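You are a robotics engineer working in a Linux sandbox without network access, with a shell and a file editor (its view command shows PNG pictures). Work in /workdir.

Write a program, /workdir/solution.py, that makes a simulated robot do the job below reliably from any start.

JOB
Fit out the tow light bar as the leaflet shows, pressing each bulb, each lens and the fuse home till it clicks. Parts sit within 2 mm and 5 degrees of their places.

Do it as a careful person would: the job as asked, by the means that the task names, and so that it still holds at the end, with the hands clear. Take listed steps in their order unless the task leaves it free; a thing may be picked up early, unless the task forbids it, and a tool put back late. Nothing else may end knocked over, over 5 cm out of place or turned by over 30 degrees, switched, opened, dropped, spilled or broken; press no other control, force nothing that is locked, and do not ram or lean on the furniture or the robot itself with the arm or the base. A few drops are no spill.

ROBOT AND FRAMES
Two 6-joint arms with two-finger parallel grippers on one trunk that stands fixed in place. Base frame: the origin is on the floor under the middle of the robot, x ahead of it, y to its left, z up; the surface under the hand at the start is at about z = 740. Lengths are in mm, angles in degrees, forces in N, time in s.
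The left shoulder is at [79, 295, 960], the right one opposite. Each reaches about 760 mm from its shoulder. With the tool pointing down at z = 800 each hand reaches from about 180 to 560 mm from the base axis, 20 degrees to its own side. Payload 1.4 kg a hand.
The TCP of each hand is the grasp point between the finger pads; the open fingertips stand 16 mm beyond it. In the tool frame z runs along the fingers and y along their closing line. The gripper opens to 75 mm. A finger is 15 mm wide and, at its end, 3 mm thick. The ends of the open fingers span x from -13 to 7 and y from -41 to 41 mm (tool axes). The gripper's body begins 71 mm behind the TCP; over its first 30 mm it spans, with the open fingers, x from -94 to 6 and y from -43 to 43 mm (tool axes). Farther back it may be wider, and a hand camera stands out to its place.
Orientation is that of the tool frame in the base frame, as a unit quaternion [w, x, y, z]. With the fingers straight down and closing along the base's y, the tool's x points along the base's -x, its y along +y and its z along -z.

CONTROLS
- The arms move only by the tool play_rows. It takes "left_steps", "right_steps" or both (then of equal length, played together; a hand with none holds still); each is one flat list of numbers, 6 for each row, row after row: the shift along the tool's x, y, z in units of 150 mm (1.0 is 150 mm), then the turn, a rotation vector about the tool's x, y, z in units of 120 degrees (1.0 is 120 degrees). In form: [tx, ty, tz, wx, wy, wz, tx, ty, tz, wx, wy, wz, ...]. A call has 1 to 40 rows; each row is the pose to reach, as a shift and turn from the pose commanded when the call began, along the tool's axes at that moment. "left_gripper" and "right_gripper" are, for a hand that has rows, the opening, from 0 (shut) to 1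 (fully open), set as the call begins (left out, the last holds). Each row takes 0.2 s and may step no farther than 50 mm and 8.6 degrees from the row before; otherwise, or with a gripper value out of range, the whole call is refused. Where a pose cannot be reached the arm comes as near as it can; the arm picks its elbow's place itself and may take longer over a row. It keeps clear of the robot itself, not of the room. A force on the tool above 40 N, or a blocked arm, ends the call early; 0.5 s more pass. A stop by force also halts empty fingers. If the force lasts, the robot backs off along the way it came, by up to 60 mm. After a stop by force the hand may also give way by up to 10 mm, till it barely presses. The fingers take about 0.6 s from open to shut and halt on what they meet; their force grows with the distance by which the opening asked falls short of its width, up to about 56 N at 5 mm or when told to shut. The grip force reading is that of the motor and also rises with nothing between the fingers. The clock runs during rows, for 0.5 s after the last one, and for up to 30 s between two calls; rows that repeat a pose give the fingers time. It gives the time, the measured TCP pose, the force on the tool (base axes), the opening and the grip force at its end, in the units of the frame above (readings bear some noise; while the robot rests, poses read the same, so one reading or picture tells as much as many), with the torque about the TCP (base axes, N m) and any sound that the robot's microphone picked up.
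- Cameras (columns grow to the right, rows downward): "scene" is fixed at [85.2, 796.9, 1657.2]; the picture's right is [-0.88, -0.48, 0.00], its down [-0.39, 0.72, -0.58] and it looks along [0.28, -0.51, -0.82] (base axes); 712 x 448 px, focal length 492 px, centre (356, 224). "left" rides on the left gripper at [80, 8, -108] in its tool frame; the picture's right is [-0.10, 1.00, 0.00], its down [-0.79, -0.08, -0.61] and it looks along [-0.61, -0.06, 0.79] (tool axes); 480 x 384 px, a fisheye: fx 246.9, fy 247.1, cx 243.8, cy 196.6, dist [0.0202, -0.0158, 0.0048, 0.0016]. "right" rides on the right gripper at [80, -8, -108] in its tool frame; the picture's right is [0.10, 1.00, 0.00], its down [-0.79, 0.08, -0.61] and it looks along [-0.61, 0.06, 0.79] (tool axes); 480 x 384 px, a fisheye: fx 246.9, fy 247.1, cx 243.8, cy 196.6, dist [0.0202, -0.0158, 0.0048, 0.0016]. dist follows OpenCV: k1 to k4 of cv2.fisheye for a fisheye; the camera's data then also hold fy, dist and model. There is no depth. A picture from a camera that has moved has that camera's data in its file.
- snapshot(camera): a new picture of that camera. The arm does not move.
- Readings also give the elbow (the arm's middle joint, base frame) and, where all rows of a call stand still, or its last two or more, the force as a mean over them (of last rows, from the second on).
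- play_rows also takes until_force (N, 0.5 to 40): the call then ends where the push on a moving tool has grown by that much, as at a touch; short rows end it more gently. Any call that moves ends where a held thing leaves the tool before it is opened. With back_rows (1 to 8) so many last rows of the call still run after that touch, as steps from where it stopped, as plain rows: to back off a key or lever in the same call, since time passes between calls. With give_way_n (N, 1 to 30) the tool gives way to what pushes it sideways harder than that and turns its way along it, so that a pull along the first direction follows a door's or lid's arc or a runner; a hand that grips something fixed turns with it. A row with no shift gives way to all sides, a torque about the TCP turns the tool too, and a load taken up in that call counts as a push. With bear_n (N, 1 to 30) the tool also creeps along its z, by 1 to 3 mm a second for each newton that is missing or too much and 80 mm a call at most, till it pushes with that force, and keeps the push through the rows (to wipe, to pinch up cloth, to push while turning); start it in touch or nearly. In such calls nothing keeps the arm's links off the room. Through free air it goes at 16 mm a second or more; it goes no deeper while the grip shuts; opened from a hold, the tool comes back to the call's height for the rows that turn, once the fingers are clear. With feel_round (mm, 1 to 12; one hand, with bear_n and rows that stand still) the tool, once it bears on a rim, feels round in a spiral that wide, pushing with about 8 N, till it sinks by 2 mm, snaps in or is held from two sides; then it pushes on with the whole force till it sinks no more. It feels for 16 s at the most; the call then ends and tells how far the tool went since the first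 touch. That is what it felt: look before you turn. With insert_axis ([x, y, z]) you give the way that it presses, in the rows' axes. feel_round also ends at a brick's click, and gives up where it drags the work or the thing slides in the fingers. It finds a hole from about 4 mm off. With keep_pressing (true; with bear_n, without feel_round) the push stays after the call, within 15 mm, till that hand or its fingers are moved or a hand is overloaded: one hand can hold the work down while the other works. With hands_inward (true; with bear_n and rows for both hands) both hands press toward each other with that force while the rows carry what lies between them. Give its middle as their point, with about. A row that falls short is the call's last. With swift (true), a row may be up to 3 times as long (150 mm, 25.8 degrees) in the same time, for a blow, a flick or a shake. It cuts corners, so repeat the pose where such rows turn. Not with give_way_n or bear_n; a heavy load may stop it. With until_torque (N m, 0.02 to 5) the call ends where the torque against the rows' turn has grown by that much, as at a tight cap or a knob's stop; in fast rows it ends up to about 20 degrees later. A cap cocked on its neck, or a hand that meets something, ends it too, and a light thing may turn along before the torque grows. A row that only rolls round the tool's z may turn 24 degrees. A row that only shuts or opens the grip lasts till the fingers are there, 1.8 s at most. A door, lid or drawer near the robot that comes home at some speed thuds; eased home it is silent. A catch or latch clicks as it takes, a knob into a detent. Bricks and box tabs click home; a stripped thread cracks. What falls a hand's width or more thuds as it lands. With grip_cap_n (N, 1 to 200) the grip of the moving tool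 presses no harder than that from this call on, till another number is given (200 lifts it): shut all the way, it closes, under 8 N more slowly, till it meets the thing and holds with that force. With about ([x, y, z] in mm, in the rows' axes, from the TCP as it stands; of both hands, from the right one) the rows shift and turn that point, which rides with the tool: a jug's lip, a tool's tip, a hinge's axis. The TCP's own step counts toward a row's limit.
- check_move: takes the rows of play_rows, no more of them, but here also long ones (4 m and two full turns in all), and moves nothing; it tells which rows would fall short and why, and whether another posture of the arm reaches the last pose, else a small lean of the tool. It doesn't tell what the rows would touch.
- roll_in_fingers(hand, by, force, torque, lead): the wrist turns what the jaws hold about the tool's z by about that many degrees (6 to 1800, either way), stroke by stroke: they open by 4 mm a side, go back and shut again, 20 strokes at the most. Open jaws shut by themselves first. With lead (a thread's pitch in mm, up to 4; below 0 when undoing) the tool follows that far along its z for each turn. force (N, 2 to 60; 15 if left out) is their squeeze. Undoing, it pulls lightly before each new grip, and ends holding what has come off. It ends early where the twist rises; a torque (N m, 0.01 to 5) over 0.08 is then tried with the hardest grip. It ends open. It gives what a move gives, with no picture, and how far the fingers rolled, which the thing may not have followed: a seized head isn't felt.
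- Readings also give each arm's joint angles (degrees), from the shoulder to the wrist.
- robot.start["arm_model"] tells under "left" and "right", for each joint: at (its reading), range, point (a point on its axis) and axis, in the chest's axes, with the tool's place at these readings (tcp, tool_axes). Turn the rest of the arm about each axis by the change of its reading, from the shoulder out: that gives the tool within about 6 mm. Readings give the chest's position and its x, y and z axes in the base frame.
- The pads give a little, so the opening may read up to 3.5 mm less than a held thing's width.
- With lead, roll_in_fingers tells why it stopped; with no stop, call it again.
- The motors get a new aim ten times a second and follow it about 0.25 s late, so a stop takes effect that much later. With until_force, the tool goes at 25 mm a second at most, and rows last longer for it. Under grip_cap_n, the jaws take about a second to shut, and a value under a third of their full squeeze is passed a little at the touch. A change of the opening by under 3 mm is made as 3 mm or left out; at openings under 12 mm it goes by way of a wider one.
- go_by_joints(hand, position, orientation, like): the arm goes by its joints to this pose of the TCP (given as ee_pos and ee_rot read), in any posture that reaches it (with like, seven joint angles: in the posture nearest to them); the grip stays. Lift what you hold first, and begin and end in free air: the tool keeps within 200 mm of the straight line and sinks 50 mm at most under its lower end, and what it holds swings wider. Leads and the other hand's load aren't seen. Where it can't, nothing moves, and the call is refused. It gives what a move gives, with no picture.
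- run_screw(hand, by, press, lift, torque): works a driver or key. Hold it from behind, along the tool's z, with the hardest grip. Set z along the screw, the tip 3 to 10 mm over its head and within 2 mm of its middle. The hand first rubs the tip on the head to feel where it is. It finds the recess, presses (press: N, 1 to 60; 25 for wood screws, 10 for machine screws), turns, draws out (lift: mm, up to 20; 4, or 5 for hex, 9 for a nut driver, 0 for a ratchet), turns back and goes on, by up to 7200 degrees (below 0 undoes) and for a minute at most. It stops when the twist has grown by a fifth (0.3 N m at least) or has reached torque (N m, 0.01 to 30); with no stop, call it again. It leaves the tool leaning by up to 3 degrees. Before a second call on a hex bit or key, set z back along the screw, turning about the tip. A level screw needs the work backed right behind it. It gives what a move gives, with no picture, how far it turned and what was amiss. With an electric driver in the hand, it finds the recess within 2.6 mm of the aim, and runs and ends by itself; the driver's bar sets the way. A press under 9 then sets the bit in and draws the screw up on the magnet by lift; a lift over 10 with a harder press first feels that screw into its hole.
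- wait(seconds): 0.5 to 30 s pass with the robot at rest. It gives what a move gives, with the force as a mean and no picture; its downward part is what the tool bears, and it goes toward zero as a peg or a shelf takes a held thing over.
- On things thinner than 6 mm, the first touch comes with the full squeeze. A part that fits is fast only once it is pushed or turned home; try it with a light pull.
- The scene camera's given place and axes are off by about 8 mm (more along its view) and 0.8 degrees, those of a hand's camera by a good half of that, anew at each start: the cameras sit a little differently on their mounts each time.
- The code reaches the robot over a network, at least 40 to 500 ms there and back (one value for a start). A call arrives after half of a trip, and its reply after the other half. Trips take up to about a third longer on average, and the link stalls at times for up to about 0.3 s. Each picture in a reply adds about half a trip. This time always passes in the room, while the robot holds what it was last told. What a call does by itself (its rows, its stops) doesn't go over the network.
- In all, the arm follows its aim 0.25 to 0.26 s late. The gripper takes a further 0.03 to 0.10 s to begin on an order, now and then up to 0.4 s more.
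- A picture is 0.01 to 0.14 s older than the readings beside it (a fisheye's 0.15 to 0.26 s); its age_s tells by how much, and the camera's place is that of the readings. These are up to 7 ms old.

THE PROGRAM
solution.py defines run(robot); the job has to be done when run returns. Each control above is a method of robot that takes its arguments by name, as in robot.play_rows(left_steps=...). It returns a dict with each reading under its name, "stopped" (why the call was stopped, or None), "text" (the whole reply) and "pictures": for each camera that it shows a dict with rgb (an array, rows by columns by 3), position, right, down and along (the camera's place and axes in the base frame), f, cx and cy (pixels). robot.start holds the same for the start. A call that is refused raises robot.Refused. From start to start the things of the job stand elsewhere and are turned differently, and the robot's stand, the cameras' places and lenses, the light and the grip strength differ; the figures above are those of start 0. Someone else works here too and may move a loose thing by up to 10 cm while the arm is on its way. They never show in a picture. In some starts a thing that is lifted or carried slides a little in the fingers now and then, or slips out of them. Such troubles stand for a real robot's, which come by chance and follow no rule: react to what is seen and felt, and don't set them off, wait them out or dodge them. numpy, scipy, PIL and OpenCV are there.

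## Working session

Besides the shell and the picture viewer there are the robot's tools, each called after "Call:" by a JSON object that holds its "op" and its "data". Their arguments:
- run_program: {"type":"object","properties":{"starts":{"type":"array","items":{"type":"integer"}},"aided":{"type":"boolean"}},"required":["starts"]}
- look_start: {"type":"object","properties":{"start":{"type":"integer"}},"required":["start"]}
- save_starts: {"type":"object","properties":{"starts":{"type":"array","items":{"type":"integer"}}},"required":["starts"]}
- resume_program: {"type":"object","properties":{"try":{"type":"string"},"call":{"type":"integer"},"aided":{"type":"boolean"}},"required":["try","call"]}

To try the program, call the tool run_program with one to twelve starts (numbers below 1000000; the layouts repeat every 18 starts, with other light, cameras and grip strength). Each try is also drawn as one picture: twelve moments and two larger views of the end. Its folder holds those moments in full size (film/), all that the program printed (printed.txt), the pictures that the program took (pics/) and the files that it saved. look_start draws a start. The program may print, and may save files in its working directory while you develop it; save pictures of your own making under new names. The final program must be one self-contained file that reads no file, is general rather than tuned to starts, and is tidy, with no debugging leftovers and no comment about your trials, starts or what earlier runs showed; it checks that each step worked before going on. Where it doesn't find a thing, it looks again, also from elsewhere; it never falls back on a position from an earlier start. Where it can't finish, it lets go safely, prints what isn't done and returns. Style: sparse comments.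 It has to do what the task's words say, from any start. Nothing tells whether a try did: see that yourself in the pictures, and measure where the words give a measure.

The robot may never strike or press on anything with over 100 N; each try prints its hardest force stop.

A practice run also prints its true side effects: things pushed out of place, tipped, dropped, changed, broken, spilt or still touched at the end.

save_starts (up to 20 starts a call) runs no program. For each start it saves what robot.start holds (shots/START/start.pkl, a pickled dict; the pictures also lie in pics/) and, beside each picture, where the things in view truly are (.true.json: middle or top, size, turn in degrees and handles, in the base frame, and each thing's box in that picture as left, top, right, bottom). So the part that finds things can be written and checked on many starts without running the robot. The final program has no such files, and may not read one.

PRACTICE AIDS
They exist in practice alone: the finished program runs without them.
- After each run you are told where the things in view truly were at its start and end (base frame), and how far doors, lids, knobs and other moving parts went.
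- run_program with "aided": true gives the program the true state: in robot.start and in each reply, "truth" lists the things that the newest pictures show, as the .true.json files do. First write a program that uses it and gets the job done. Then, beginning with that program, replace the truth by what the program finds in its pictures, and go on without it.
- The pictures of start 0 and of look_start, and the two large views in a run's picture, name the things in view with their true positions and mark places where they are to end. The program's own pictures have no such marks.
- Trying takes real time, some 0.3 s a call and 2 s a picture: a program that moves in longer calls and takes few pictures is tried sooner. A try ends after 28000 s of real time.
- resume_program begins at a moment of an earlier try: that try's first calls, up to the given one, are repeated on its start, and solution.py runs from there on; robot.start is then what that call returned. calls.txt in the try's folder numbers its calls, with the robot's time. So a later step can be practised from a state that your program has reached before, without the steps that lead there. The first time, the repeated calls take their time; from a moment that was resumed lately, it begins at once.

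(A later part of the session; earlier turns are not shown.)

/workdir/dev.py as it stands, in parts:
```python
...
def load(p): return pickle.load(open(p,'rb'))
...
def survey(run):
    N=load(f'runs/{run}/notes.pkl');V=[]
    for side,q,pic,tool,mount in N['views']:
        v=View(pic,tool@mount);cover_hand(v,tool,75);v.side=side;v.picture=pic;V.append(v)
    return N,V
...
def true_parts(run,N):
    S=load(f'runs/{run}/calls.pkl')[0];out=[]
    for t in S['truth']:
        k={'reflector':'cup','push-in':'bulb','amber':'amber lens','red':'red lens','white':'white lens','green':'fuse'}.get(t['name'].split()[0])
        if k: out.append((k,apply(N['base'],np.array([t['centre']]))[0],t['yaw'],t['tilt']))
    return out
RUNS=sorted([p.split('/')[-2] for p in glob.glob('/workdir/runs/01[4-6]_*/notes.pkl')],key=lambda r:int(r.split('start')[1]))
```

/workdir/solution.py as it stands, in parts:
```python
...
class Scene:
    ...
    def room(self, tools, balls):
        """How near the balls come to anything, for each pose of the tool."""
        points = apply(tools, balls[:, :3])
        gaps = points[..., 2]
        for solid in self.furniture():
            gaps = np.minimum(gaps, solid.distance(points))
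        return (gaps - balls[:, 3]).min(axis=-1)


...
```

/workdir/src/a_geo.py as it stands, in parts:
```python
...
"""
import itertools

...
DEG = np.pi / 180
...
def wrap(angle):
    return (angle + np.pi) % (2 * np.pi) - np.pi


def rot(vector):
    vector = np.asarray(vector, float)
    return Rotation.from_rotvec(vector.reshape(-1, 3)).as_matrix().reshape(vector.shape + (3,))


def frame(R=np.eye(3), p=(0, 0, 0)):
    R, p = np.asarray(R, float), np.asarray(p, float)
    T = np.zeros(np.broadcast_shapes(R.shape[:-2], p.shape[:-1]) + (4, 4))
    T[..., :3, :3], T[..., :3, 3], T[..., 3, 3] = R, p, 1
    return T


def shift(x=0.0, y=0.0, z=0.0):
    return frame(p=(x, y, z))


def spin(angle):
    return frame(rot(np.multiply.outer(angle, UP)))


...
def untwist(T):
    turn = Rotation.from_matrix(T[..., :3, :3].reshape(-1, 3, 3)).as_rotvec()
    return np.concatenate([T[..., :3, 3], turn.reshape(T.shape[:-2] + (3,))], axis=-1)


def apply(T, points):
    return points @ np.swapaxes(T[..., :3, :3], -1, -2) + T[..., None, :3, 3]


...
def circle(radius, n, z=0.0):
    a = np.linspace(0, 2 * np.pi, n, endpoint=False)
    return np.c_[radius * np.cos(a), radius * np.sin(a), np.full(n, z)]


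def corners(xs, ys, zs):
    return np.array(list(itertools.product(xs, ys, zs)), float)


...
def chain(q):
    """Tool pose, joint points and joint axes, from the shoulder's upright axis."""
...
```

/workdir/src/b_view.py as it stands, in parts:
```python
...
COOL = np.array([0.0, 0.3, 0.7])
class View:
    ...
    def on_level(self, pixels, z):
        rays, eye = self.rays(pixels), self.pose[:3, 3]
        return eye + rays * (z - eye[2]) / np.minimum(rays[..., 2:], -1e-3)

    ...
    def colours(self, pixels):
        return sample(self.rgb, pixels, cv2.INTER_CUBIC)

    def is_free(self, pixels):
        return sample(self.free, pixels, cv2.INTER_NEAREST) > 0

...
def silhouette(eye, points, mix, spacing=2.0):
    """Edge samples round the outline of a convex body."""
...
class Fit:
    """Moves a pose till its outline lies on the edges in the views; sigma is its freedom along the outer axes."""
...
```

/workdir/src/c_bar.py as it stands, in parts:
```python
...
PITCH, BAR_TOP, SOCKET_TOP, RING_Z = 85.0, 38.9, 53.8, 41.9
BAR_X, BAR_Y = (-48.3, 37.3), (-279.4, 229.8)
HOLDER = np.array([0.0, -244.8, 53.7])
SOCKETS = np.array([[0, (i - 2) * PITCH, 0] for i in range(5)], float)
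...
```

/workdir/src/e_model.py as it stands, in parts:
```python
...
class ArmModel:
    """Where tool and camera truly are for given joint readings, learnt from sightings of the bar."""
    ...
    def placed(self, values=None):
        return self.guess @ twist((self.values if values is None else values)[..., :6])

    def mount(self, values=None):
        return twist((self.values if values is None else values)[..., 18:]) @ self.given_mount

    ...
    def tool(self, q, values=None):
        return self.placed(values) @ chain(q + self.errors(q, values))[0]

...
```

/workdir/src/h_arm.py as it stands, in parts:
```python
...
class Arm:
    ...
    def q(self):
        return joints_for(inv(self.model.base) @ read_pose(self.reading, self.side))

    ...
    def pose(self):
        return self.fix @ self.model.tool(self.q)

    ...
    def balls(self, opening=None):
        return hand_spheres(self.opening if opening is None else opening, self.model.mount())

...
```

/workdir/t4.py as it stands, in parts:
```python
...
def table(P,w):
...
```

View /workdir/v/a.png

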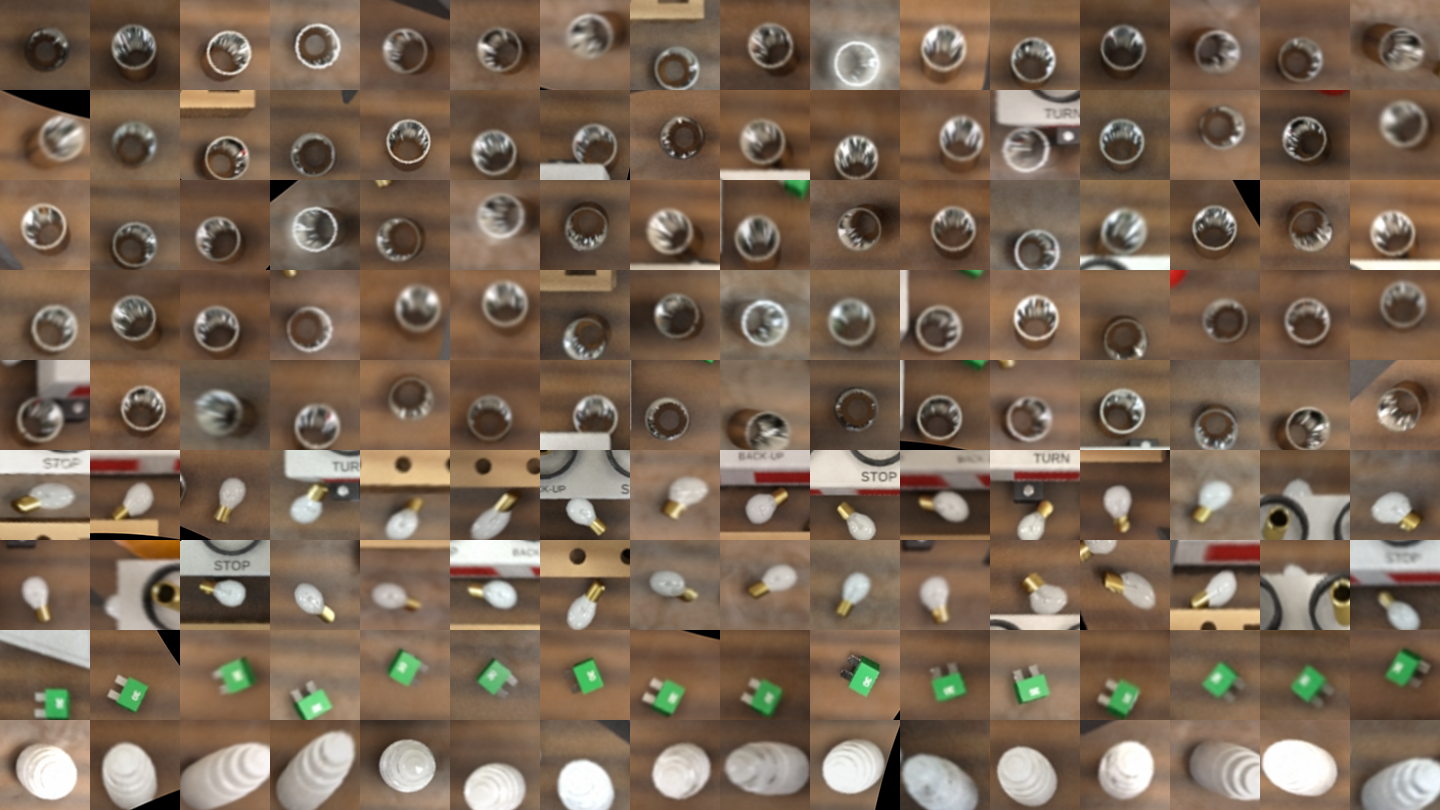

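```bash
cd /workdir
cat > src/f_parts.py <<'E'


# --------------------------------------------------------------- the parts

class Solid:
    """A prism with round corners, given by its extents in the frame of a pose."""

    def __init__(self, pose, xs, ys, zs, radius=0.0):
        low, high = np.array([xs, ys, zs], float).T
        self.into, self.half, self.radius = inv(pose @ shift(*(low + high) / 2)), (high - low) / 2, radius

    def local(self, points):
        return points @ self.into[:3, :3].T + self.into[:3, 3]

    def distance(self, points):
        x, y, z = np.moveaxis(np.abs(self.local(points)) - self.half + (self.radius, self.radius, 0), -1, 0)
        side = np.hypot(np.maximum(x, 0), np.maximum(y, 0)) + np.minimum(np.maximum(x, y), 0) - self.radius
        return np.hypot(np.maximum(side, 0), np.maximum(z, 0)) + np.minimum(np.maximum(side, z), 0)

    def hides(self, eye, points, margin=0.0):
        start = self.local(eye)
        way = self.local(points) - start + 1e-9
        middle, half = -start / way, (self.half + margin - 0.2 * self.radius) / np.abs(way)
        return (middle - half).max(axis=-1).clip(0) < (middle + half).min(axis=-1).clip(None, 1)


def rod(radius, low, high):
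    return (-radius, radius), (-radius, radius), (low, high), radius


def lathe(*profile):
    return np.vstack([circle(radius, 40, z) for radius, z in profile])


@dataclass(eq=False)
class Kind:
    """A kind of part. Its origin is where it is gripped, and its z points up once it is fitted."""

    name: str
    pieces: list            # convex point sets, the colour mix that rises outward, the heights that show
    bodies: list
    tint: tuple             # the mix of log colours that tells it from the wood
    blob: tuple             # least and most radius of that colour from above
    width: float
    foot: float
    rest: float             # height of the origin on the table
    lying: float = 0.0

    def resting(self, x, y, yaw=0.0):
        return shift(x, y, self.rest) @ spin(yaw) @ frame(rot([0, self.lying, 0]))

    def outline(self, view, pose):
        rows = []
        for points, mix, (low, high) in self.pieces:
            edges = silhouette(view.eye(pose), points, mix, 1.5)
            rows.append(edges[(edges[:, 2] > low) & (edges[:, 2] < high)])
        return np.vstack(rows)


def lens(name, mix, tint):
    dome = lathe((25.6, -16), (25.6, 5.7), (24.1, 14.8), (20.5, 25.5), (14.9, 34.3), (8.5, 39.2))
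    return Kind(name, [(dome, mix, WHOLE)], [rod(25.6, -16, 18), rod(22, 18, 32), rod(15, 32, 41)],
                tint, (11, 40), width=51.0, foot=16.0, rest=16.0)


WHOLE = (-np.inf, np.inf)
PALE = (0, 0, 1)
WHITE = lens("white lens", -COOL, PALE)
RED = lens("red lens", (-0.6, 0.6, 0), (1, -1, 0))
AMBER = lens("amber lens", (-0.5, 0, 0.5), (0, 1, -1))
CUP = Kind("cup", [(lathe((21.9, 3)), -COOL, WHOLE)], [rod(21.9, -14, 3)], None, None, width=43.0, foot=14.0, rest=14.0)
BULB = Kind("bulb", [(lathe((6, -16.5), (10.9, -7.5), (12.5, -1.5), (12.3, 3.5), (10.8, 8.5), (8, 12.5), (1.5, 14.8)),
                      -COOL, (-15, np.inf)),
                     (lathe((6.4, -30.5), (6.6, -16.5)), (-0.3, -0.7, 0.7), (-np.inf, -17.5))],
            [rod(12.5, -9, 9), rod(8, -30.5, 15)], PALE, (5, 18), width=25.0, foot=30.5, rest=12.5, lying=79 * DEG)
FUSE = Kind("fuse", [(corners((-4.1, 4.1), (-14.4, 14.4), (-10.7, 10.7)), (1, -1, 0), WHOLE)]
            + [(corners((-0.3, 0.3), (4.4 * side, 12.5 * side), (-23.3, -10.7)), -COOL, (-np.inf, -13.5))
               for side in (1, -1)],
            [((-4.1, 4.1), (-14.4, 14.4), (-23.3, 10.7))], (-1, 1, 0), (4, 20),
            width=29.0, foot=23.3, rest=4.4, lying=90 * DEG)
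KINDS = CUP, BULB, WHITE, RED, AMBER, FUSE


@dataclass(eq=False)
class Part:
    kind: Kind
    pose: np.ndarray
    belief: float = 1.0
    sharpness: float = 0.0
    failures: int = 0

    @property
    def place(self):
        return self.pose[:3, 3]

    @property
    def yaw(self):
        return np.arctan2(-self.pose[0, 1], self.pose[1, 1])

    def solids(self):
        return [Solid(self.pose, *body) for body in self.kind.bodies]
E
sed -i 's/^import itertools$/import copy\nimport itertools\nfrom dataclasses import dataclass/' src/a_geo.py
cat > src/g_scene.py <<'E'


# --------------------------------------------------------------- the scene

TABLE_X, TABLE_Y = (-395.0, 330.0), (-640.0, 600.0)
CELL = 2.0
RACK, LEAFLET = ((-20, 20), (-152.5, 152.5)), ((0, 40), (-216, 216))
RACK_TOP, LEAFLET_LEAN = 19.0, 30 * DEG


def table_grid(step, z):
    return np.stack(np.broadcast_arrays(np.arange(*TABLE_X, step)[:, None], np.arange(*TABLE_Y, step), z), -1)


def sharpness(eyes, points):
    """How well a place is seen: 1 from 250 mm straight above."""
    distance = norm(eyes - points, axis=-1)
    return ((eyes - points)[..., 2] / distance).clip(0) ** 2 * 250 / distance.clip(150)


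def plan_view(view, z):
    """The table from above as log colours over that of the wood, and where that is known."""
    pixels = view.pixels(table_grid(CELL, z))
    tone, known = np.log(view.colours(pixels).clip(0) + 12), view.is_free(pixels)
    wood = np.log(np.median(view.rgb[view.free > 0], axis=0) + 12) if view.free.any() else 0
    return tone - wood, known


def peaks(score, least, apart):
    top = cv2.dilate(score, np.ones((2 * int(apart / CELL) + 1,) * 2))
    _, _, _, middles = cv2.connectedComponentsWithStats(((score == top) & (score > least)).astype(np.uint8))
    return middles[1:, ::-1].round().astype(int)


def ring_contrast(plan, known, radius):
    grey, total = (plan @ COOL).astype(np.float32), 0
    for way in circle(1 / CELL, 24)[:, :2]:
        inner, outer = (tuple(-np.round(way * r).astype(int)) for r in (radius - 1, radius + 3))
        step = (np.roll(grey, inner, (0, 1)) - np.roll(grey, outer, (0, 1))).clip(-0.1, 0.2)
        total = total + step * np.roll(known, outer, (0, 1)) / (24 * 0.2)
    return total


def fit_part(kind, views, pose, reaches, freedom=12.0):
    sigma = [freedom, freedom, 1.0, 0.01, 0.01, 0.4 if kind.lying else 0.001]
    return Fit(views, pose, kind.outline, sigma, reaches, 6.0)


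def spot_parts(view):
    """The loose parts that a view of the bare table shows."""
    level, found = 15.0, []
    plan, known = plan_view(view, level)
    grid, eye = table_grid(CELL, level), view.pose[:3, 3]
    known &= sharpness(eye, grid) > 0.12
    for kind in KINDS:
        if kind.tint is None:
            spots = peaks(ring_contrast(plan, known, kind.width / 2), 0.3, 16)
        else:
            radii = CELL * cv2.distanceTransform(((plan @ kind.tint > 0.65) & known).astype(np.uint8), cv2.DIST_L2, 5)
            spots = [spot for spot in peaks(radii, kind.blob[0], 12) if radii[tuple(spot)] < kind.blob[1]]
        for spot in spots:
            x, y, _ = view.on_level(view.pixels(grid[tuple(spot)]), kind.rest + 3)
            yaws = np.arange(0, 360, 45) * DEG if kind.lying else [0]
            rough = max((fit_part(kind, [view], kind.resting(x, y, yaw), (7, 4, 2.5)) for yaw in yaws),
                        key=lambda fit: fit.hits)
            fit = fit_part(kind, [view], rough.pose, (2.5, 2, 2))
            edges = view.pixels(kind.outline(view, fit.pose)[:, :3], fit.pose)
            shown = np.mean(view.is_free(edges))
            part = Part(kind, fit.pose, fit.share / max(shown, 0.6), shown * sharpness(eye, fit.pose[:3, 3]))
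            part.hits = fit.hits
            found.append(part)
    return found


def match_board(evidence, extents, margin, yaws):
    """Where a rectangle fits best on a plan of evidence for it."""
    span = np.arange(-250, 251, CELL)
    cells = np.stack(np.broadcast_arrays(span[:, None], span, 0), -1)
    best = (-np.inf, None)
    for yaw in yaws:
        inside = Solid(spin(yaw), *extents, (-99, 99)).distance(cells)
        behind = (cells @ spin(yaw)[:3, 0] > extents[0][1]) & (margin > 20)
        kernel = (inside < 0) - 1.0 * ((inside >= 0) & (inside < margin) & ~behind)
        score = cv2.filter2D(evidence, -1, kernel, borderType=cv2.BORDER_CONSTANT)
        at = np.unravel_index(np.argmax(score), score.shape)
        best = max(best, (score[at] / np.sum(inside < 0), shift(*table_grid(CELL, 0)[at]) @ spin(yaw)), key=lambda b: b[0])
    return best


class Scene:
    def __init__(self, robot_base):
        self.robot_base = robot_base
        self.rack = self.leaflet = None
        self.loose, self.fitted = [], []

    def furniture(self):
        here = np.eye(4)
        solids = [Solid(here, BAR_X, BAR_Y, (0, BAR_TOP), 6),
                  Solid(shift(*HOLDER[:2]), (-7.5, 7.5), (-17.5, 17.5), (0, HOLDER[2])),
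                  Solid(self.robot_base, (-200, 165), (-445, 445), (845, 900))]
        solids += [Solid(shift(y=y), (-66, 55), (-15, 15), (0, 13)) for y in (190, -230)]
        for socket in SOCKETS:
            solids += [Solid(shift(*socket), *rod(31, 0, RING_Z + 3)), Solid(shift(*socket), *rod(9.6, 0, SOCKET_TOP))]
        if self.rack is not None:
            solids.append(Solid(self.rack, *RACK, (0, RACK_TOP)))
        if self.leaflet is not None:
            solids.append(Solid(self.leaflet @ frame(rot([0, LEAFLET_LEAN, 0])), (-4, 180), (-220, 220), (-4, 305)))
        return solids

    def room(self, tools, balls):
        """How near the balls come to anything, for each pose of the tool."""
        points = apply(tools, balls[:, :3])
        gaps = points[..., 2]
        for solid in self.furniture():
            gaps = np.minimum(gaps, solid.distance(points))
        return (gaps - balls[:, 3]).min(axis=-1)

    def bare(self, view):
        """The view with only those pixels left that would show the bare table."""
        rows, columns = np.indices(view.free.shape)[:, ::2, ::2]
        ground = view.on_level(np.stack([columns, rows], -1) + 0.5, 0)
        keep = Solid(np.eye(4), TABLE_X, TABLE_Y, (-1, 1)).distance(ground) < 0
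        for solid in self.furniture() + [solid for part in self.fitted for solid in part.solids()]:
            keep[keep] = ~solid.hides(view.pose[:3, 3], ground[keep], 1.5)
        view = copy.copy(view)
        view.free = view.free & keep.repeat(2, axis=0).repeat(2, axis=1)
        return view

    def place_furniture(self, views):
        self.rack = self.leaflet = None
        tan = pale = weight = 0
        for view in map(self.bare, views):
            (high, known), (low, _) = plan_view(view, RACK_TOP), plan_view(view, 0)
            trust = known * sharpness(view.pose[:3, 3], table_grid(CELL, 0)) ** 2
            tan = tan + trust * ((high[..., 0] > 0.3) & (np.abs(high[..., 2] - high[..., 0]) < 0.3))
            pale = pale + trust * (low[..., 2] > 0.65)
            weight = weight + trust
        behind = table_grid(CELL, 0)[..., 0] > BAR_X[1]
        a = match_board(tan / (weight + 1e-3) * ~behind, RACK, 8, np.arange(-20, 20.1, 1) * DEG)
        b = match_board(pale / (weight + 1e-3) * behind, LEAFLET, 25, np.arange(-30, 30.1, 1.5) * DEG)
        self.rack, self.leaflet = a[1], b[1]
        return a[0], b[0]
E
cat > t13.py <<'E'
from dev import *
ims=[];out={}
for r in RUNS:
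    N,V=survey(r)
    if 'start7' in r: V=[v for v in V if v.side=='right']
    sc=Scene(N['base']);t=time.time();s=sc.place_furniture(V);t1=time.time()
    D=[spot_parts(sc.bare(v)) for v in V]
    print(r,np.array(s),untwist(sc.rack)[[0,1,5]]/(1,1,DEG),untwist(sc.leaflet)[[0,1,5]]/(1,1,DEG),round(t1-t,1),round(time.time()-t1,1))
    out[r]=(sc.rack,sc.leaflet,[[(p.kind.name,p.pose,p.belief,p.sharpness,p.hits) for p in d] for d in D])
pickle.dump(out,open('det.pkl','wb'))
E
python t13.py
```

```text
014_start0 [0.64 0.79] [-117.  -22.    0.] [167. -12.  12.] 3.3 6.2
015_start1 [0.72 0.87] [-117.  -24.    0.] [187.  -88.    1.5] 2.9 6.6
015_start2 [0.73 0.9 ] [-77.   4.  -2.] [195.  -82.   10.5] 2.9 5.3
015_start4 [0.77 0.85] [-117.  -22.    0.] [177.  -50.   -4.5] 2.8 6.5
015_start5 [0.75 0.81] [-117.  -22.    0.] [179.  20. -18.] 2.8 5.4
015_start6 [0.79 0.83] [-117.  -22.    0.] [179.  -12.   16.5] 2.8 5.1
015_start7 [0.7  0.83] [-117.  -22.    0.] [159. -56.   3.] 1.7 2.3
015_start8 [0.63 0.88] [-117.  -22.    0.] [145.   80.    7.5] 2.8 5.1
015_start9 [0.64 0.84] [-117.  -22.    0.] [137.  -96.  -10.5] 2.7 4.7
015_start10 [0.68 0.89] [-117.  -22.    0.] [183. -12.  15.] 2.8 5.9
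```

```bash
cd /workdir; cat > t14.py <<'E'
from dev import *
out=load('det.pkl');rows={}
for r in RUNS:
    if 'start7' in r: continue
    N=load(f'runs/{r}/notes.pkl');T=true_parts(r,N);per=[[] for t in T]
    for i,d in enumerate(out[r][2]):
        for name,P,b,s,h in d:
            m=[k for k,t in enumerate(T) if t[0]==name and norm(t[1][:2]-P[:2,3])<28]
            other=min(T,key=lambda t:norm(t[1][:2]-P[:2,3]))
            if m:
                t=T[m[0]];dy=wrap(np.arctan2(-P[0,1],P[1,1])-t[2]*DEG)/DEG
                per[m[0]].append((round(b,2),round(s,2))+((int(dy),) if name in('bulb','fuse') else ()))
            rows.setdefault((name,bool(m)),[]).append((b,s,h,r[4:],i,P[:2,3].round(),other[0] if norm(other[1][:2]-P[:2,3])<45 else '-'))
    for t,p in zip(T,per):
        if sum(b>.5 for b,*_ in p)<2 or t[0]=='fuse': print(r[4:],t[0],t[1][:2].round(),[tuple(map(float,x)) for x in p])
for k in sorted(rows):
    a=np.array([x[0] for x in rows[k]]);print(k,len(a),np.histogram(a,np.r_[0:1.01:.1])[0])
    if not k[1]: print('    ',[(round(float(x[0]),2),round(float(x[1]),2))+x[2:] for x in sorted(rows[k],key=lambda x:-x[0])[:5] if x[0]>.35])
E
python t14.py
```

```text
start0 fuse [-204. -179.] [(0.58, 0.37, -89.0), (0.54, 0.37, -89.0), (0.3, 0.16, 4.0), (0.34, 0.14, -37.0), (0.45, 0.56, -88.0), (0.49, 0.57, -89.0), (0.37, 0.78, 89.0), (0.36, 0.78, -90.0), (0.78, 0.63, -90.0), (0.72, 0.63, -90.0), (0.79, 0.4, -91.0), (0.84, 0.3, -90.0), (0.81, 0.3, -90.0), (0.85, 0.3, -90.0), (0.75, 0.43, -90.0), (0.67, 0.43, -90.0), (0.78, 0.43, -89.0)]
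start1 fuse [  57. -360.] [(0.55, 0.2, -90.0), (0.61, 0.49, -91.0), (0.64, 0.49, -90.0), (0.69, 0.55, -89.0), (0.63, 0.34, -89.0), (0.73, 0.46, -89.0), (0.7, 0.24, -89.0), (0.72, 0.24, -89.0), (0.85, 0.34, -89.0), (0.81, 0.34, -89.0), (0.73, 0.2, -89.0), (0.78, 0.35, -90.0), (0.81, 0.35, -90.0), (0.74, 0.37, -89.0), (0.73, 0.37, -90.0), (0.72, 0.37, -90.0), (0.74, 0.36, -89.0), (0.72, 0.36, -89.0), (0.75, 0.87, -89.0)]
start2 fuse [  85. -163.] [(0.87, 0.34, -89.0), (0.35, 0.1, 91.0), (0.31, 0.1, 89.0), (0.84, 0.16, -90.0), (0.77, 0.12, -88.0), (0.54, 0.27, -89.0), (0.49, 0.27, -89.0), (0.67, 0.41, -90.0), (0.56, 0.41, -90.0), (0.57, 0.37, -89.0), (0.58, 0.37, -89.0), (0.38, 0.07, -88.0), (0.36, 0.07, -88.0), (0.36, 0.17, 92.0), (0.36, 0.17, 92.0), (0.55, 0.13, -89.0), (0.59, 0.13, -89.0)]
start4 fuse [-206. -295.] [(0.41, 0.18, -90.0), (0.69, 0.12, -89.0), (0.38, 0.46, 92.0), (0.59, 0.13, -88.0), (0.65, 0.58, -89.0), (0.6, 0.58, -89.0), (0.74, 0.4, -90.0), (0.79, 0.4, -89.0), (0.66, 0.35, -90.0), (0.58, 0.35, -90.0), (0.7, 0.19, -89.0), (0.74, 0.18, -89.0)]
start5 bulb [-228.  267.] []
start5 bulb [-64. 184.] []
start5 bulb [ -43. -266.] []
start5 bulb [ 78. -68.] [(0.5, 0.13, 165.0), (0.24, 0.05, 154.0), (0.53, 0.18, -177.0)]
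start5 bulb [-50. 109.] []
start5 fuse [ 101. -135.] [(0.38, 0.06, 91.0), (0.42, 0.16, -86.0), (0.66, 0.14, -91.0), (0.69, 0.53, -89.0), (0.57, 0.53, -88.0), (0.25, 0.52, 92.0), (0.62, 0.52, -90.0), (0.65, 0.1, -90.0), (0.59, 0.61, -90.0), (0.65, 0.6, -90.0), (0.68, 0.07, -89.0)]
start6 white lens [-250. -253.] [(0.15, 0.54), (0.68, 0.66)]
start6 fuse [-185.  -70.] [(0.7, 0.25, -91.0), (0.77, 0.34, -88.0), (0.85, 0.34, -88.0), (0.71, 0.35, -90.0), (0.66, 0.35, -90.0), (0.75, 0.21, -88.0), (0.74, 0.21, -88.0), (0.82, 0.43, -90.0), (0.32, 0.71, 91.0), (0.58, 0.47, -89.0), (0.58, 0.27, -89.0), (0.52, 0.57, -88.0), (0.58, 0.57, -88.0), (0.61, 0.57, -88.0)]
start8 amber lens [-133. -472.] [(0.69, 0.68)]
start8 fuse [-220. -157.] [(0.77, 0.35, -90.0), (0.36, 0.18, -90.0), (0.52, 0.15, -92.0), (0.77, 0.53, -89.0), (0.75, 0.53, -89.0), (0.75, 0.53, -89.0), (0.8, 0.31, -88.0), (0.72, 0.31, -88.0), (0.84, 0.34, -90.0), (0.78, 0.58, -89.0), (0.75, 0.58, -89.0), (0.76, 0.56, -89.0), (0.83, 0.56, -89.0)]
start9 bulb [  64. -326.] [(0.68, 0.37, -144.0)]
start9 fuse [-208. -134.] [(0.72, 0.3, -90.0), (0.74, 0.3, -89.0), (0.73, 0.3, -89.0), (0.59, 0.22, -90.0), (0.79, 0.39, -90.0), (0.58, 0.4, -89.0), (0.6, 0.4, -89.0)]
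start10 fuse [-211. -190.] [(0.53, 0.3, -89.0), (0.48, 0.3, -89.0), (0.46, 0.15, -82.0), (0.41, 0.64, 89.0), (0.41, 0.64, 89.0), (0.54, 0.64, -89.0), (0.58, 0.26, -90.0), (0.83, 0.66, -88.0), (0.79, 0.66, -88.0), (0.74, 0.51, -87.0), (0.65, 0.34, -89.0), (0.67, 0.35, -88.0)]
('amber lens', False) 7 [4 3 0 0 0 0 0 0 0 0]
     []
('amber lens', True) 167 [10  8  1  4  8 28 68 35  5  0]
('bulb', False) 230 [ 1  8 51 52 50 36 12 12  8  0]
     [(0.89, 0.24, 41, 'start5', 1, array([-81., 102.]), 'bulb'), (0.87, 0.45, 54, 'start5', 18, array([ -75., -274.]), 'bulb'), (0.85, 0.65, 62, 'start5', 11, array([-96., 188.]), 'bulb'), (0.84, 0.33, 43, 'start5', 8, array([-262.,  266.]), 'bulb'), (0.83, 0.09, 37, 'start5', 21, array([ -74., -273.]), 'bulb')]
('bulb', True) 362 [  0   0   3  10  42 102 104  81  16   4]
('cup', False) 2456 [875 846 377 194  94  36  25   6   3   0]
     [(0.86, 0.35, 69, 'start9', 18, array([ 120., -442.]), 'cup'), (0.85, 0.1, 39, 'start5', 4, array([112., 320.]), 'cup'), (0.83, 0.24, 65, 'start9', 20, array([ 119., -440.]), 'cup'), (0.79, 0.14, 45, 'start8', 10, array([-168., -364.]), 'white lens'), (0.75, 0.12, 54, 'start6', 2, array([ 91., 291.]), 'amber lens')]
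('cup', True) 439 [ 24  67  29   6  18  34  42  80 103  36]
('fuse', False) 3 [0 0 0 0 0 0 1 2 0 0]
     [(0.72, 0.48, 74, 'start9', 10, array([-236., -137.]), 'fuse'), (0.7, 0.18, 66, 'start9', 8, array([-237., -139.]), 'fuse'), (0.65, 0.17, 39, 'start5', 16, array([  74., -145.]), 'fuse')]
('fuse', True) 122 [ 0  0  1 14  9 23 24 38 13  0]
('red lens', False) 8 [5 2 0 0 1 0 0 0 0 0]
     [(0.43, 0.19, 55, 'start5', 16, array([  63., -368.]), 'red lens')]
('red lens', True) 197 [13  7  3  1 12 39 69 52  1  0]
('white lens', False) 283 [184  74  15   9   0   1   0   0   0   0]
     [(0.56, 0.09, 43, 'start8', 10, array([-163., -372.]), '-'), (0.37, 0.25, 47, 'start4', 3, array([-220., -227.]), 'white lens'), (0.36, 0.15, 46, 'start5', 1, array([ -85., -385.]), 'amber lens'), (0.36, 0.19, 38, 'start4', 12, array([-243., -228.]), 'white lens')]
('white lens', True) 84 [ 1  1  2  2  0  5  8 25 25 15]
```

```bash
cd /workdir; cat > t15.py <<'E'
from dev import *
out=load('det.pkl')
def model(d):
    m=ArmModel.__new__(ArmModel);m.__dict__.update(d);return m
for r in RUNS:
    if 'start7' in r: continue
    N=load(f'runs/{r}/notes.pkl');S=load(f'runs/{r}/calls.pkl')[0];T=true_parts(r,N);A=[];B=[]
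    for t in T:
        c=[(s*b,P) for d in out[r][2] for n,P,b,s,h in d if n==t[0] and b>.55 and norm(t[1][:2]-P[:2,3])<45 and n not in('bulb','fuse')]
        if c: A.append(max(c,key=lambda x:x[0])[1][:2,3]);B.append(apply(inv(N['base']),t[1][None])[0][:2])
    A=np.array(A);B=np.array(B);o=np.median(B-A,axis=0)
    print(r,'true bar',o,'scatter',np.abs(B-A-o).max(0),S['chest position'])
    for side in('left','right'):
        m=model(N['models'][side]);base=m.placed()@inv(m.base)
        sh=(inv(base)@np.r_[0,0,0,1.])[:3]
        res=[untwist(m.tool(q)@m.mount()@s) for q,s,w in m.sightings];res=np.array(res)
        print('   ',side[0],len(res),'bar',sh,'offs',m.values[6:12]/DEG,'sag',m.values[13:17]/DEG,'res',np.abs(res[:,:3]).max(0),np.abs(res[:,3:]).max(0)/DEG)
E
python t15.py
```

```text
014_start0 true bar [561.86 185.41] scatter [3.5  1.81] [-0.1, -0.0, 960.0]
    l 8 bar [553.18 188.42 739.58] offs [ 0.    0.19 -0.05 -1.12  0.77  2.03] sag [0.06 0.02 0.18 0.14] res [0.85 1.42 1.56] [0.15 0.77 0.29]
    r 6 bar [552.32 191.57 744.92] offs [ 0.    0.53 -0.15 -0.6   1.03  3.11] sag [ 0.06  0.04  0.08 -0.01] res [1.45 0.85 0.91] [0.15 0.51 0.1 ]
015_start1 true bar [510.71 335.47] scatter [2.16 1.35] [-0.1, 0.3, 960.1]
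    l 8 bar [496.81 341.79 746.39] offs [ 0.    1.   -0.43 -2.89  1.23  5.8 ] sag [0.07 0.03 0.22 0.1 ] res [1.1  1.01 1.72] [0.3  0.19 0.3 ]
    r 6 bar [513.38 340.35 743.75] offs [0.   0.11 0.3  1.64 1.04 2.14] sag [ 0.05 -0.   -0.01  0.03] res [1.31 1.79 0.68] [0.38 0.4  0.21]
015_start2 true bar [510.22  33.94] scatter [1.01 1.93] [0.2, 0.0, 960.0]
    l 7 bar [508.4   34.86 746.29] offs [ 0.    0.89  0.31 -0.78  0.6  -3.27] sag [0.07 0.04 0.07 0.06] res [0.91 1.2  1.05] [0.12 0.27 0.22]
    r 6 bar [511.09  33.05 743.9 ] offs [ 0.    0.5   0.37 -0.02 -0.57  0.45] sag [0.07 0.   0.11 0.05] res [1.24 1.1  0.73] [0.26 0.41 0.21]
015_start4 true bar [509.37 -65.12] scatter [2.6  2.95] [0.0, 0.1, 960.0]
    l 7 bar [501.97 -67.91 741.34] offs [ 0.   -0.63  0.59 -1.65  0.   -0.13] sag [ 0.02  0.04  0.15 -0.02] res [1.38 1.65 1.18] [0.15 0.53 0.17]
    r 6 bar [499.23 -63.2  740.33] offs [ 0.   -0.24 -0.35 -1.3   0.79 -1.47] sag [ 0.02 -0.    0.04  0.02] res [1.04 1.04 0.97] [0.23 0.59 0.12]
015_start5 true bar [510.16 -65.53] scatter [1.37 1.59] [0.1, 0.0, 960.1]
    l 8 bar [485.2  -65.67 736.25] offs [ 0.   -0.64 -0.25 -4.51 -0.31  1.03] sag [ 0.04  0.03  0.07 -0.07] res [1.65 1.58 1.31] [0.31 0.36 0.28]
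    r 7 bar [525.49 -60.56 742.95] offs [0.   0.84 0.22 4.12 0.88 1.55] sag [ 0.12 -0.02 -0.02  0.05] res [1.59 2.46 1.33] [0.32 0.44 0.27]
015_start6 true bar [560.76 -14.89] scatter [1.76 1.67] [0.0, -0.1, 960.0]
    l 6 bar [552.58 -23.46 741.08] offs [ 0.    0.83 -0.46  0.05 -2.2  -0.38] sag [0.09 0.01 0.02 0.03] res [0.84 0.92 0.97] [0.36 0.36 0.34]
    r 6 bar [557.07 -24.43 744.6 ] offs [ 0.    0.62  0.37 -1.79 -2.62  1.29] sag [0.06 0.02 0.16 0.1 ] res [0.88 2.08 0.75] [0.15 0.22 0.19]
015_start8 true bar [560.61 135.27] scatter [2.07 1.98] [-0.0, 0.1, 959.9]
    l 9 bar [555.78 136.11 738.25] offs [ 0.    0.69 -0.64  0.38  0.33  0.6 ] sag [0.09 0.03 0.11 0.08] res [0.93 1.17 1.51] [0.39 0.35 0.2 ]
    r 6 bar [550.69 146.24 743.12] offs [ 0.    0.26  0.13 -0.35  2.49  1.34] sag [ 0.06  0.01  0.05 -0.02] res [2.11 1.77 0.92] [0.51 0.39 0.16]
015_start9 true bar [561.26  84.64] scatter [2.03 2.62] [0.0, -0.0, 959.9]
    l 7 bar [539.44  83.83 743.1 ] offs [ 0.    0.21 -0.18 -3.84 -0.82  4.21] sag [0.06 0.03 0.15 0.02] res [0.63 0.75 1.62] [0.24 0.51 0.2 ]
    r 6 bar [554.93  81.69 738.75] offs [ 0.    0.66 -0.29 -0.37 -0.74 -0.2 ] sag [0.1  0.04 0.13 0.06] res [1.   1.63 1.83] [0.21 0.38 0.09]
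015_start10 true bar [511.4 133.8] scatter [3.44 3.37] [-0.1, -0.1, 959.8]
    l 7 bar [513.31 122.75 740.07] offs [ 0.   -0.32  0.82  1.35 -2.83 -0.71] sag [0.05 0.02 0.08 0.02] res [1.15 1.17 2.23] [0.21 0.36 0.25]
    r 6 bar [498.33 142.76 739.54] offs [ 0.   -0.23 -0.04 -1.04  1.82  2.27] sag [0.05 0.02 0.14 0.02] res [1.43 0.89 1.  ] [0.22 0.23 0.31]
```

```bash
cd /workdir
python - <<'E'
s=open('/workdir/src/g_scene.py').read()
a=s.index('def spot_parts');b=s.index('def match_board')
s=s[:a]+'''def spot_parts(view):
    """Guesses at the parts that a view of the bare table shows."""
    level = 15.0
    plan, known = plan_view(view, level)
    grid = table_grid(CELL, level)
    known &= sharpness(view.pose[:3, 3], grid) > 0.12
    for kind in KINDS:
        if kind.tint is None:
            spots = peaks(ring_contrast(plan, known, kind.width / 2), 0.35, 16)
        else:
            patches = cv2.morphologyEx(np.uint8(plan @ kind.tint > 0.65), cv2.MORPH_CLOSE, np.ones((3, 3))) * known
            radii = CELL * cv2.distanceTransform(patches, cv2.DIST_L2, 5)
            spots = [spot for spot in peaks(radii, kind.blob[0], 12) if radii[tuple(spot)] < kind.blob[1]]
        for spot in spots:
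            x, y, _ = view.on_level(view.pixels(grid[tuple(spot)]), kind.rest + 3)
            yaws = np.arange(0, 360, 45) * DEG if kind.lying else [0]
            fit = max((fit_part(kind, [view], kind.resting(x, y, yaw), (7, 4, 2.5, 2)) for yaw in yaws),
                      key=lambda fit: fit.hits)
            if fit.share > 0.25:
                yield Part(kind, fit.pose)


'''+s[b:]
s+='''
    def shown(self, view, part):
        """The share of a part's outline that stands out against the bare table."""
        edges = apply(part.pose, part.kind.outline(view, part.pose)[:, :3])
        shown = view.is_free(view.pixels(edges))
        for other in self.loose:
            if other.belief > 1 and 30 < norm(other.place - part.place) < 150:
                for solid in other.solids():
                    shown &= ~solid.hides(view.pose[:3, 3], edges)
        return shown.mean()

    def update(self, views):
        """Adds what the views show, and weighs each loose part by how well its outline fits."""
        views = [self.bare(view) for view in views]
        for guess in itertools.chain(*map(spot_parts, views)):
            if not any(part.is_like(guess) for part in self.loose):
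                self.loose.append(guess)
        for part in self.loose:
            belief, best = min(part.belief, 1.5), 0.1
            for view in views:
                sharp = min(sharpness(view.pose[:3, 3], part.place), 0.8)
                shown = self.shown(view, part) if sharp > 0.1 else 0
                if shown > 0.3:
                    fit = fit_part(part.kind, [view], part.pose, (5, 3, 2, 2), 4.0)
                    match = fit.share / shown
                    belief += 6 * (match - 0.38) * shown * min(sharp / 0.3, 1)
                    if match > 0.4 and fit.share * sharp > best:
                        best, part.pose = fit.share * sharp, fit.pose
            part.belief = belief
        parts, self.loose = self.loose, []
        for part in sorted(parts, key=lambda part: -part.belief):
            if part.belief > 0.3 and not any(part.overlaps(other) for other in self.loose):
                self.loose.append(part)
'''
open('/workdir/src/g_scene.py','w').write(s)
s=open('/workdir/src/f_parts.py').read()
s=s.replace("    belief: float = 1.0\n    sharpness: float = 0.0\n","    belief: float = 0.0\n")
s+='''
    def is_like(self, other):
        turned = self.kind.lying and abs(wrap(self.yaw - other.yaw)) > 25 * DEG
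        return self.kind is other.kind and norm(self.place - other.place) < 7 and not turned

    def overlaps(self, other):
        return norm((self.place - other.place)[:2]) < 0.4 * (self.kind.width + other.kind.width)
'''
open('/workdir/src/f_parts.py','w').write(s)
E
cat >> dev.py <<'E'
def model(d):
    m=ArmModel.__new__(ArmModel);m.__dict__.update(d);return m
def robot_base(N):
    ms=[model(d) for d in N['models'].values()]
    return shift(*np.mean([(m.tool(q)-m.base@chain(q)[0])[:3,3] for m in ms for q,_,_ in m.sightings],axis=0))
COL={'cup':(255,255,0),'bulb':(255,0,255),'white lens':(255,0,0),'red lens':(0,255,0),'amber lens':(0,0,255),'fuse':(0,255,255)}
E
cat > t13.py <<'E'
from dev import *
import os
out=load('maps.pkl') if os.path.exists('maps.pkl') else {}
for r in RUNS:
    if sys.argv[1:] and r.split('start')[1] not in sys.argv[1:]: continue
    N,V=survey(r)
    if r=='015_start7': continue
    N['base']=robot_base(N);T=true_parts(r,N)
    sc=Scene(N['base']);t=time.time();s=sc.place_furniture(V);sc.update(V)
    left=list(sc.loose);low={}
    for k,p,y,tl in T:
        c=[q for q in left if q.kind.name==k and norm(q.place[:2]-p[:2])<30]
        if c: left.remove(c[0]);low[k]=min(low.get(k,99),round(c[0].belief,1))
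        else: print('  MISSED',k,p)
    print(r,-N['base'][:3,3],round(time.time()-t),{k[:3]:float(v) for k,v in low.items()},'false',[(q.kind.name,q.place[:2].round(),round(float(q.belief),1)) for q in left])
    out[r]=(sc.rack,sc.leaflet,N['base'],[(p.kind.name,p.pose,p.belief) for p in sc.loose])
pickle.dump(out,open('maps.pkl','wb'))
E
python t13.py
```

```text
014_start0 [559.62 186.64 744.34] 11 {'cup': 1.6, 'bul': 5.1, 'amb': 9.9, 'red': 4.1, 'whi': 14.8, 'fus': 11.3} false []
015_start1 [510.28 335.39 744.13] 11 {'cup': 8.4, 'bul': 9.5, 'amb': 8.0, 'red': 6.7, 'whi': 22.4, 'fus': 22.4} false []
015_start2 [510.    33.61 743.73] 9 {'cup': 10.9, 'bul': 5.5, 'amb': 10.7, 'red': 6.6, 'whi': 25.2, 'fus': 9.9} false []
015_start4 [508.23 -66.68 745.47] 11 {'cup': 8.2, 'bul': 7.5, 'amb': 10.4, 'red': 10.7, 'whi': 16.4, 'fus': 8.9} false []
015_start5 [508.44 -74.37 745.63] 9 {'cup': 9.2, 'bul': 2.0, 'amb': 6.7, 'red': 5.1, 'whi': 13.9, 'fus': 8.1} false []
015_start6 [559.45 -15.38 743.45] 9 {'cup': 8.8, 'bul': 7.0, 'amb': 6.7, 'red': 4.5, 'whi': 8.7, 'fus': 12.9} false []
015_start8 [559.99 135.41 743.42] 9 {'cup': 10.0, 'bul': 5.3, 'amb': 5.6, 'red': 9.1, 'whi': 15.2, 'fus': 14.2} false []
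015_start9 [558.37  83.33 745.02] 9 {'cup': 12.2, 'bul': 6.4, 'amb': 6.0, 'red': 7.1, 'whi': 14.0, 'fus': 9.6} false []
015_start10 [510.15 137.11 743.58] 10 {'cup': 4.4, 'bul': 5.9, 'amb': 7.5, 'red': 8.0, 'whi': 13.8, 'fus': 9.3} false []
```

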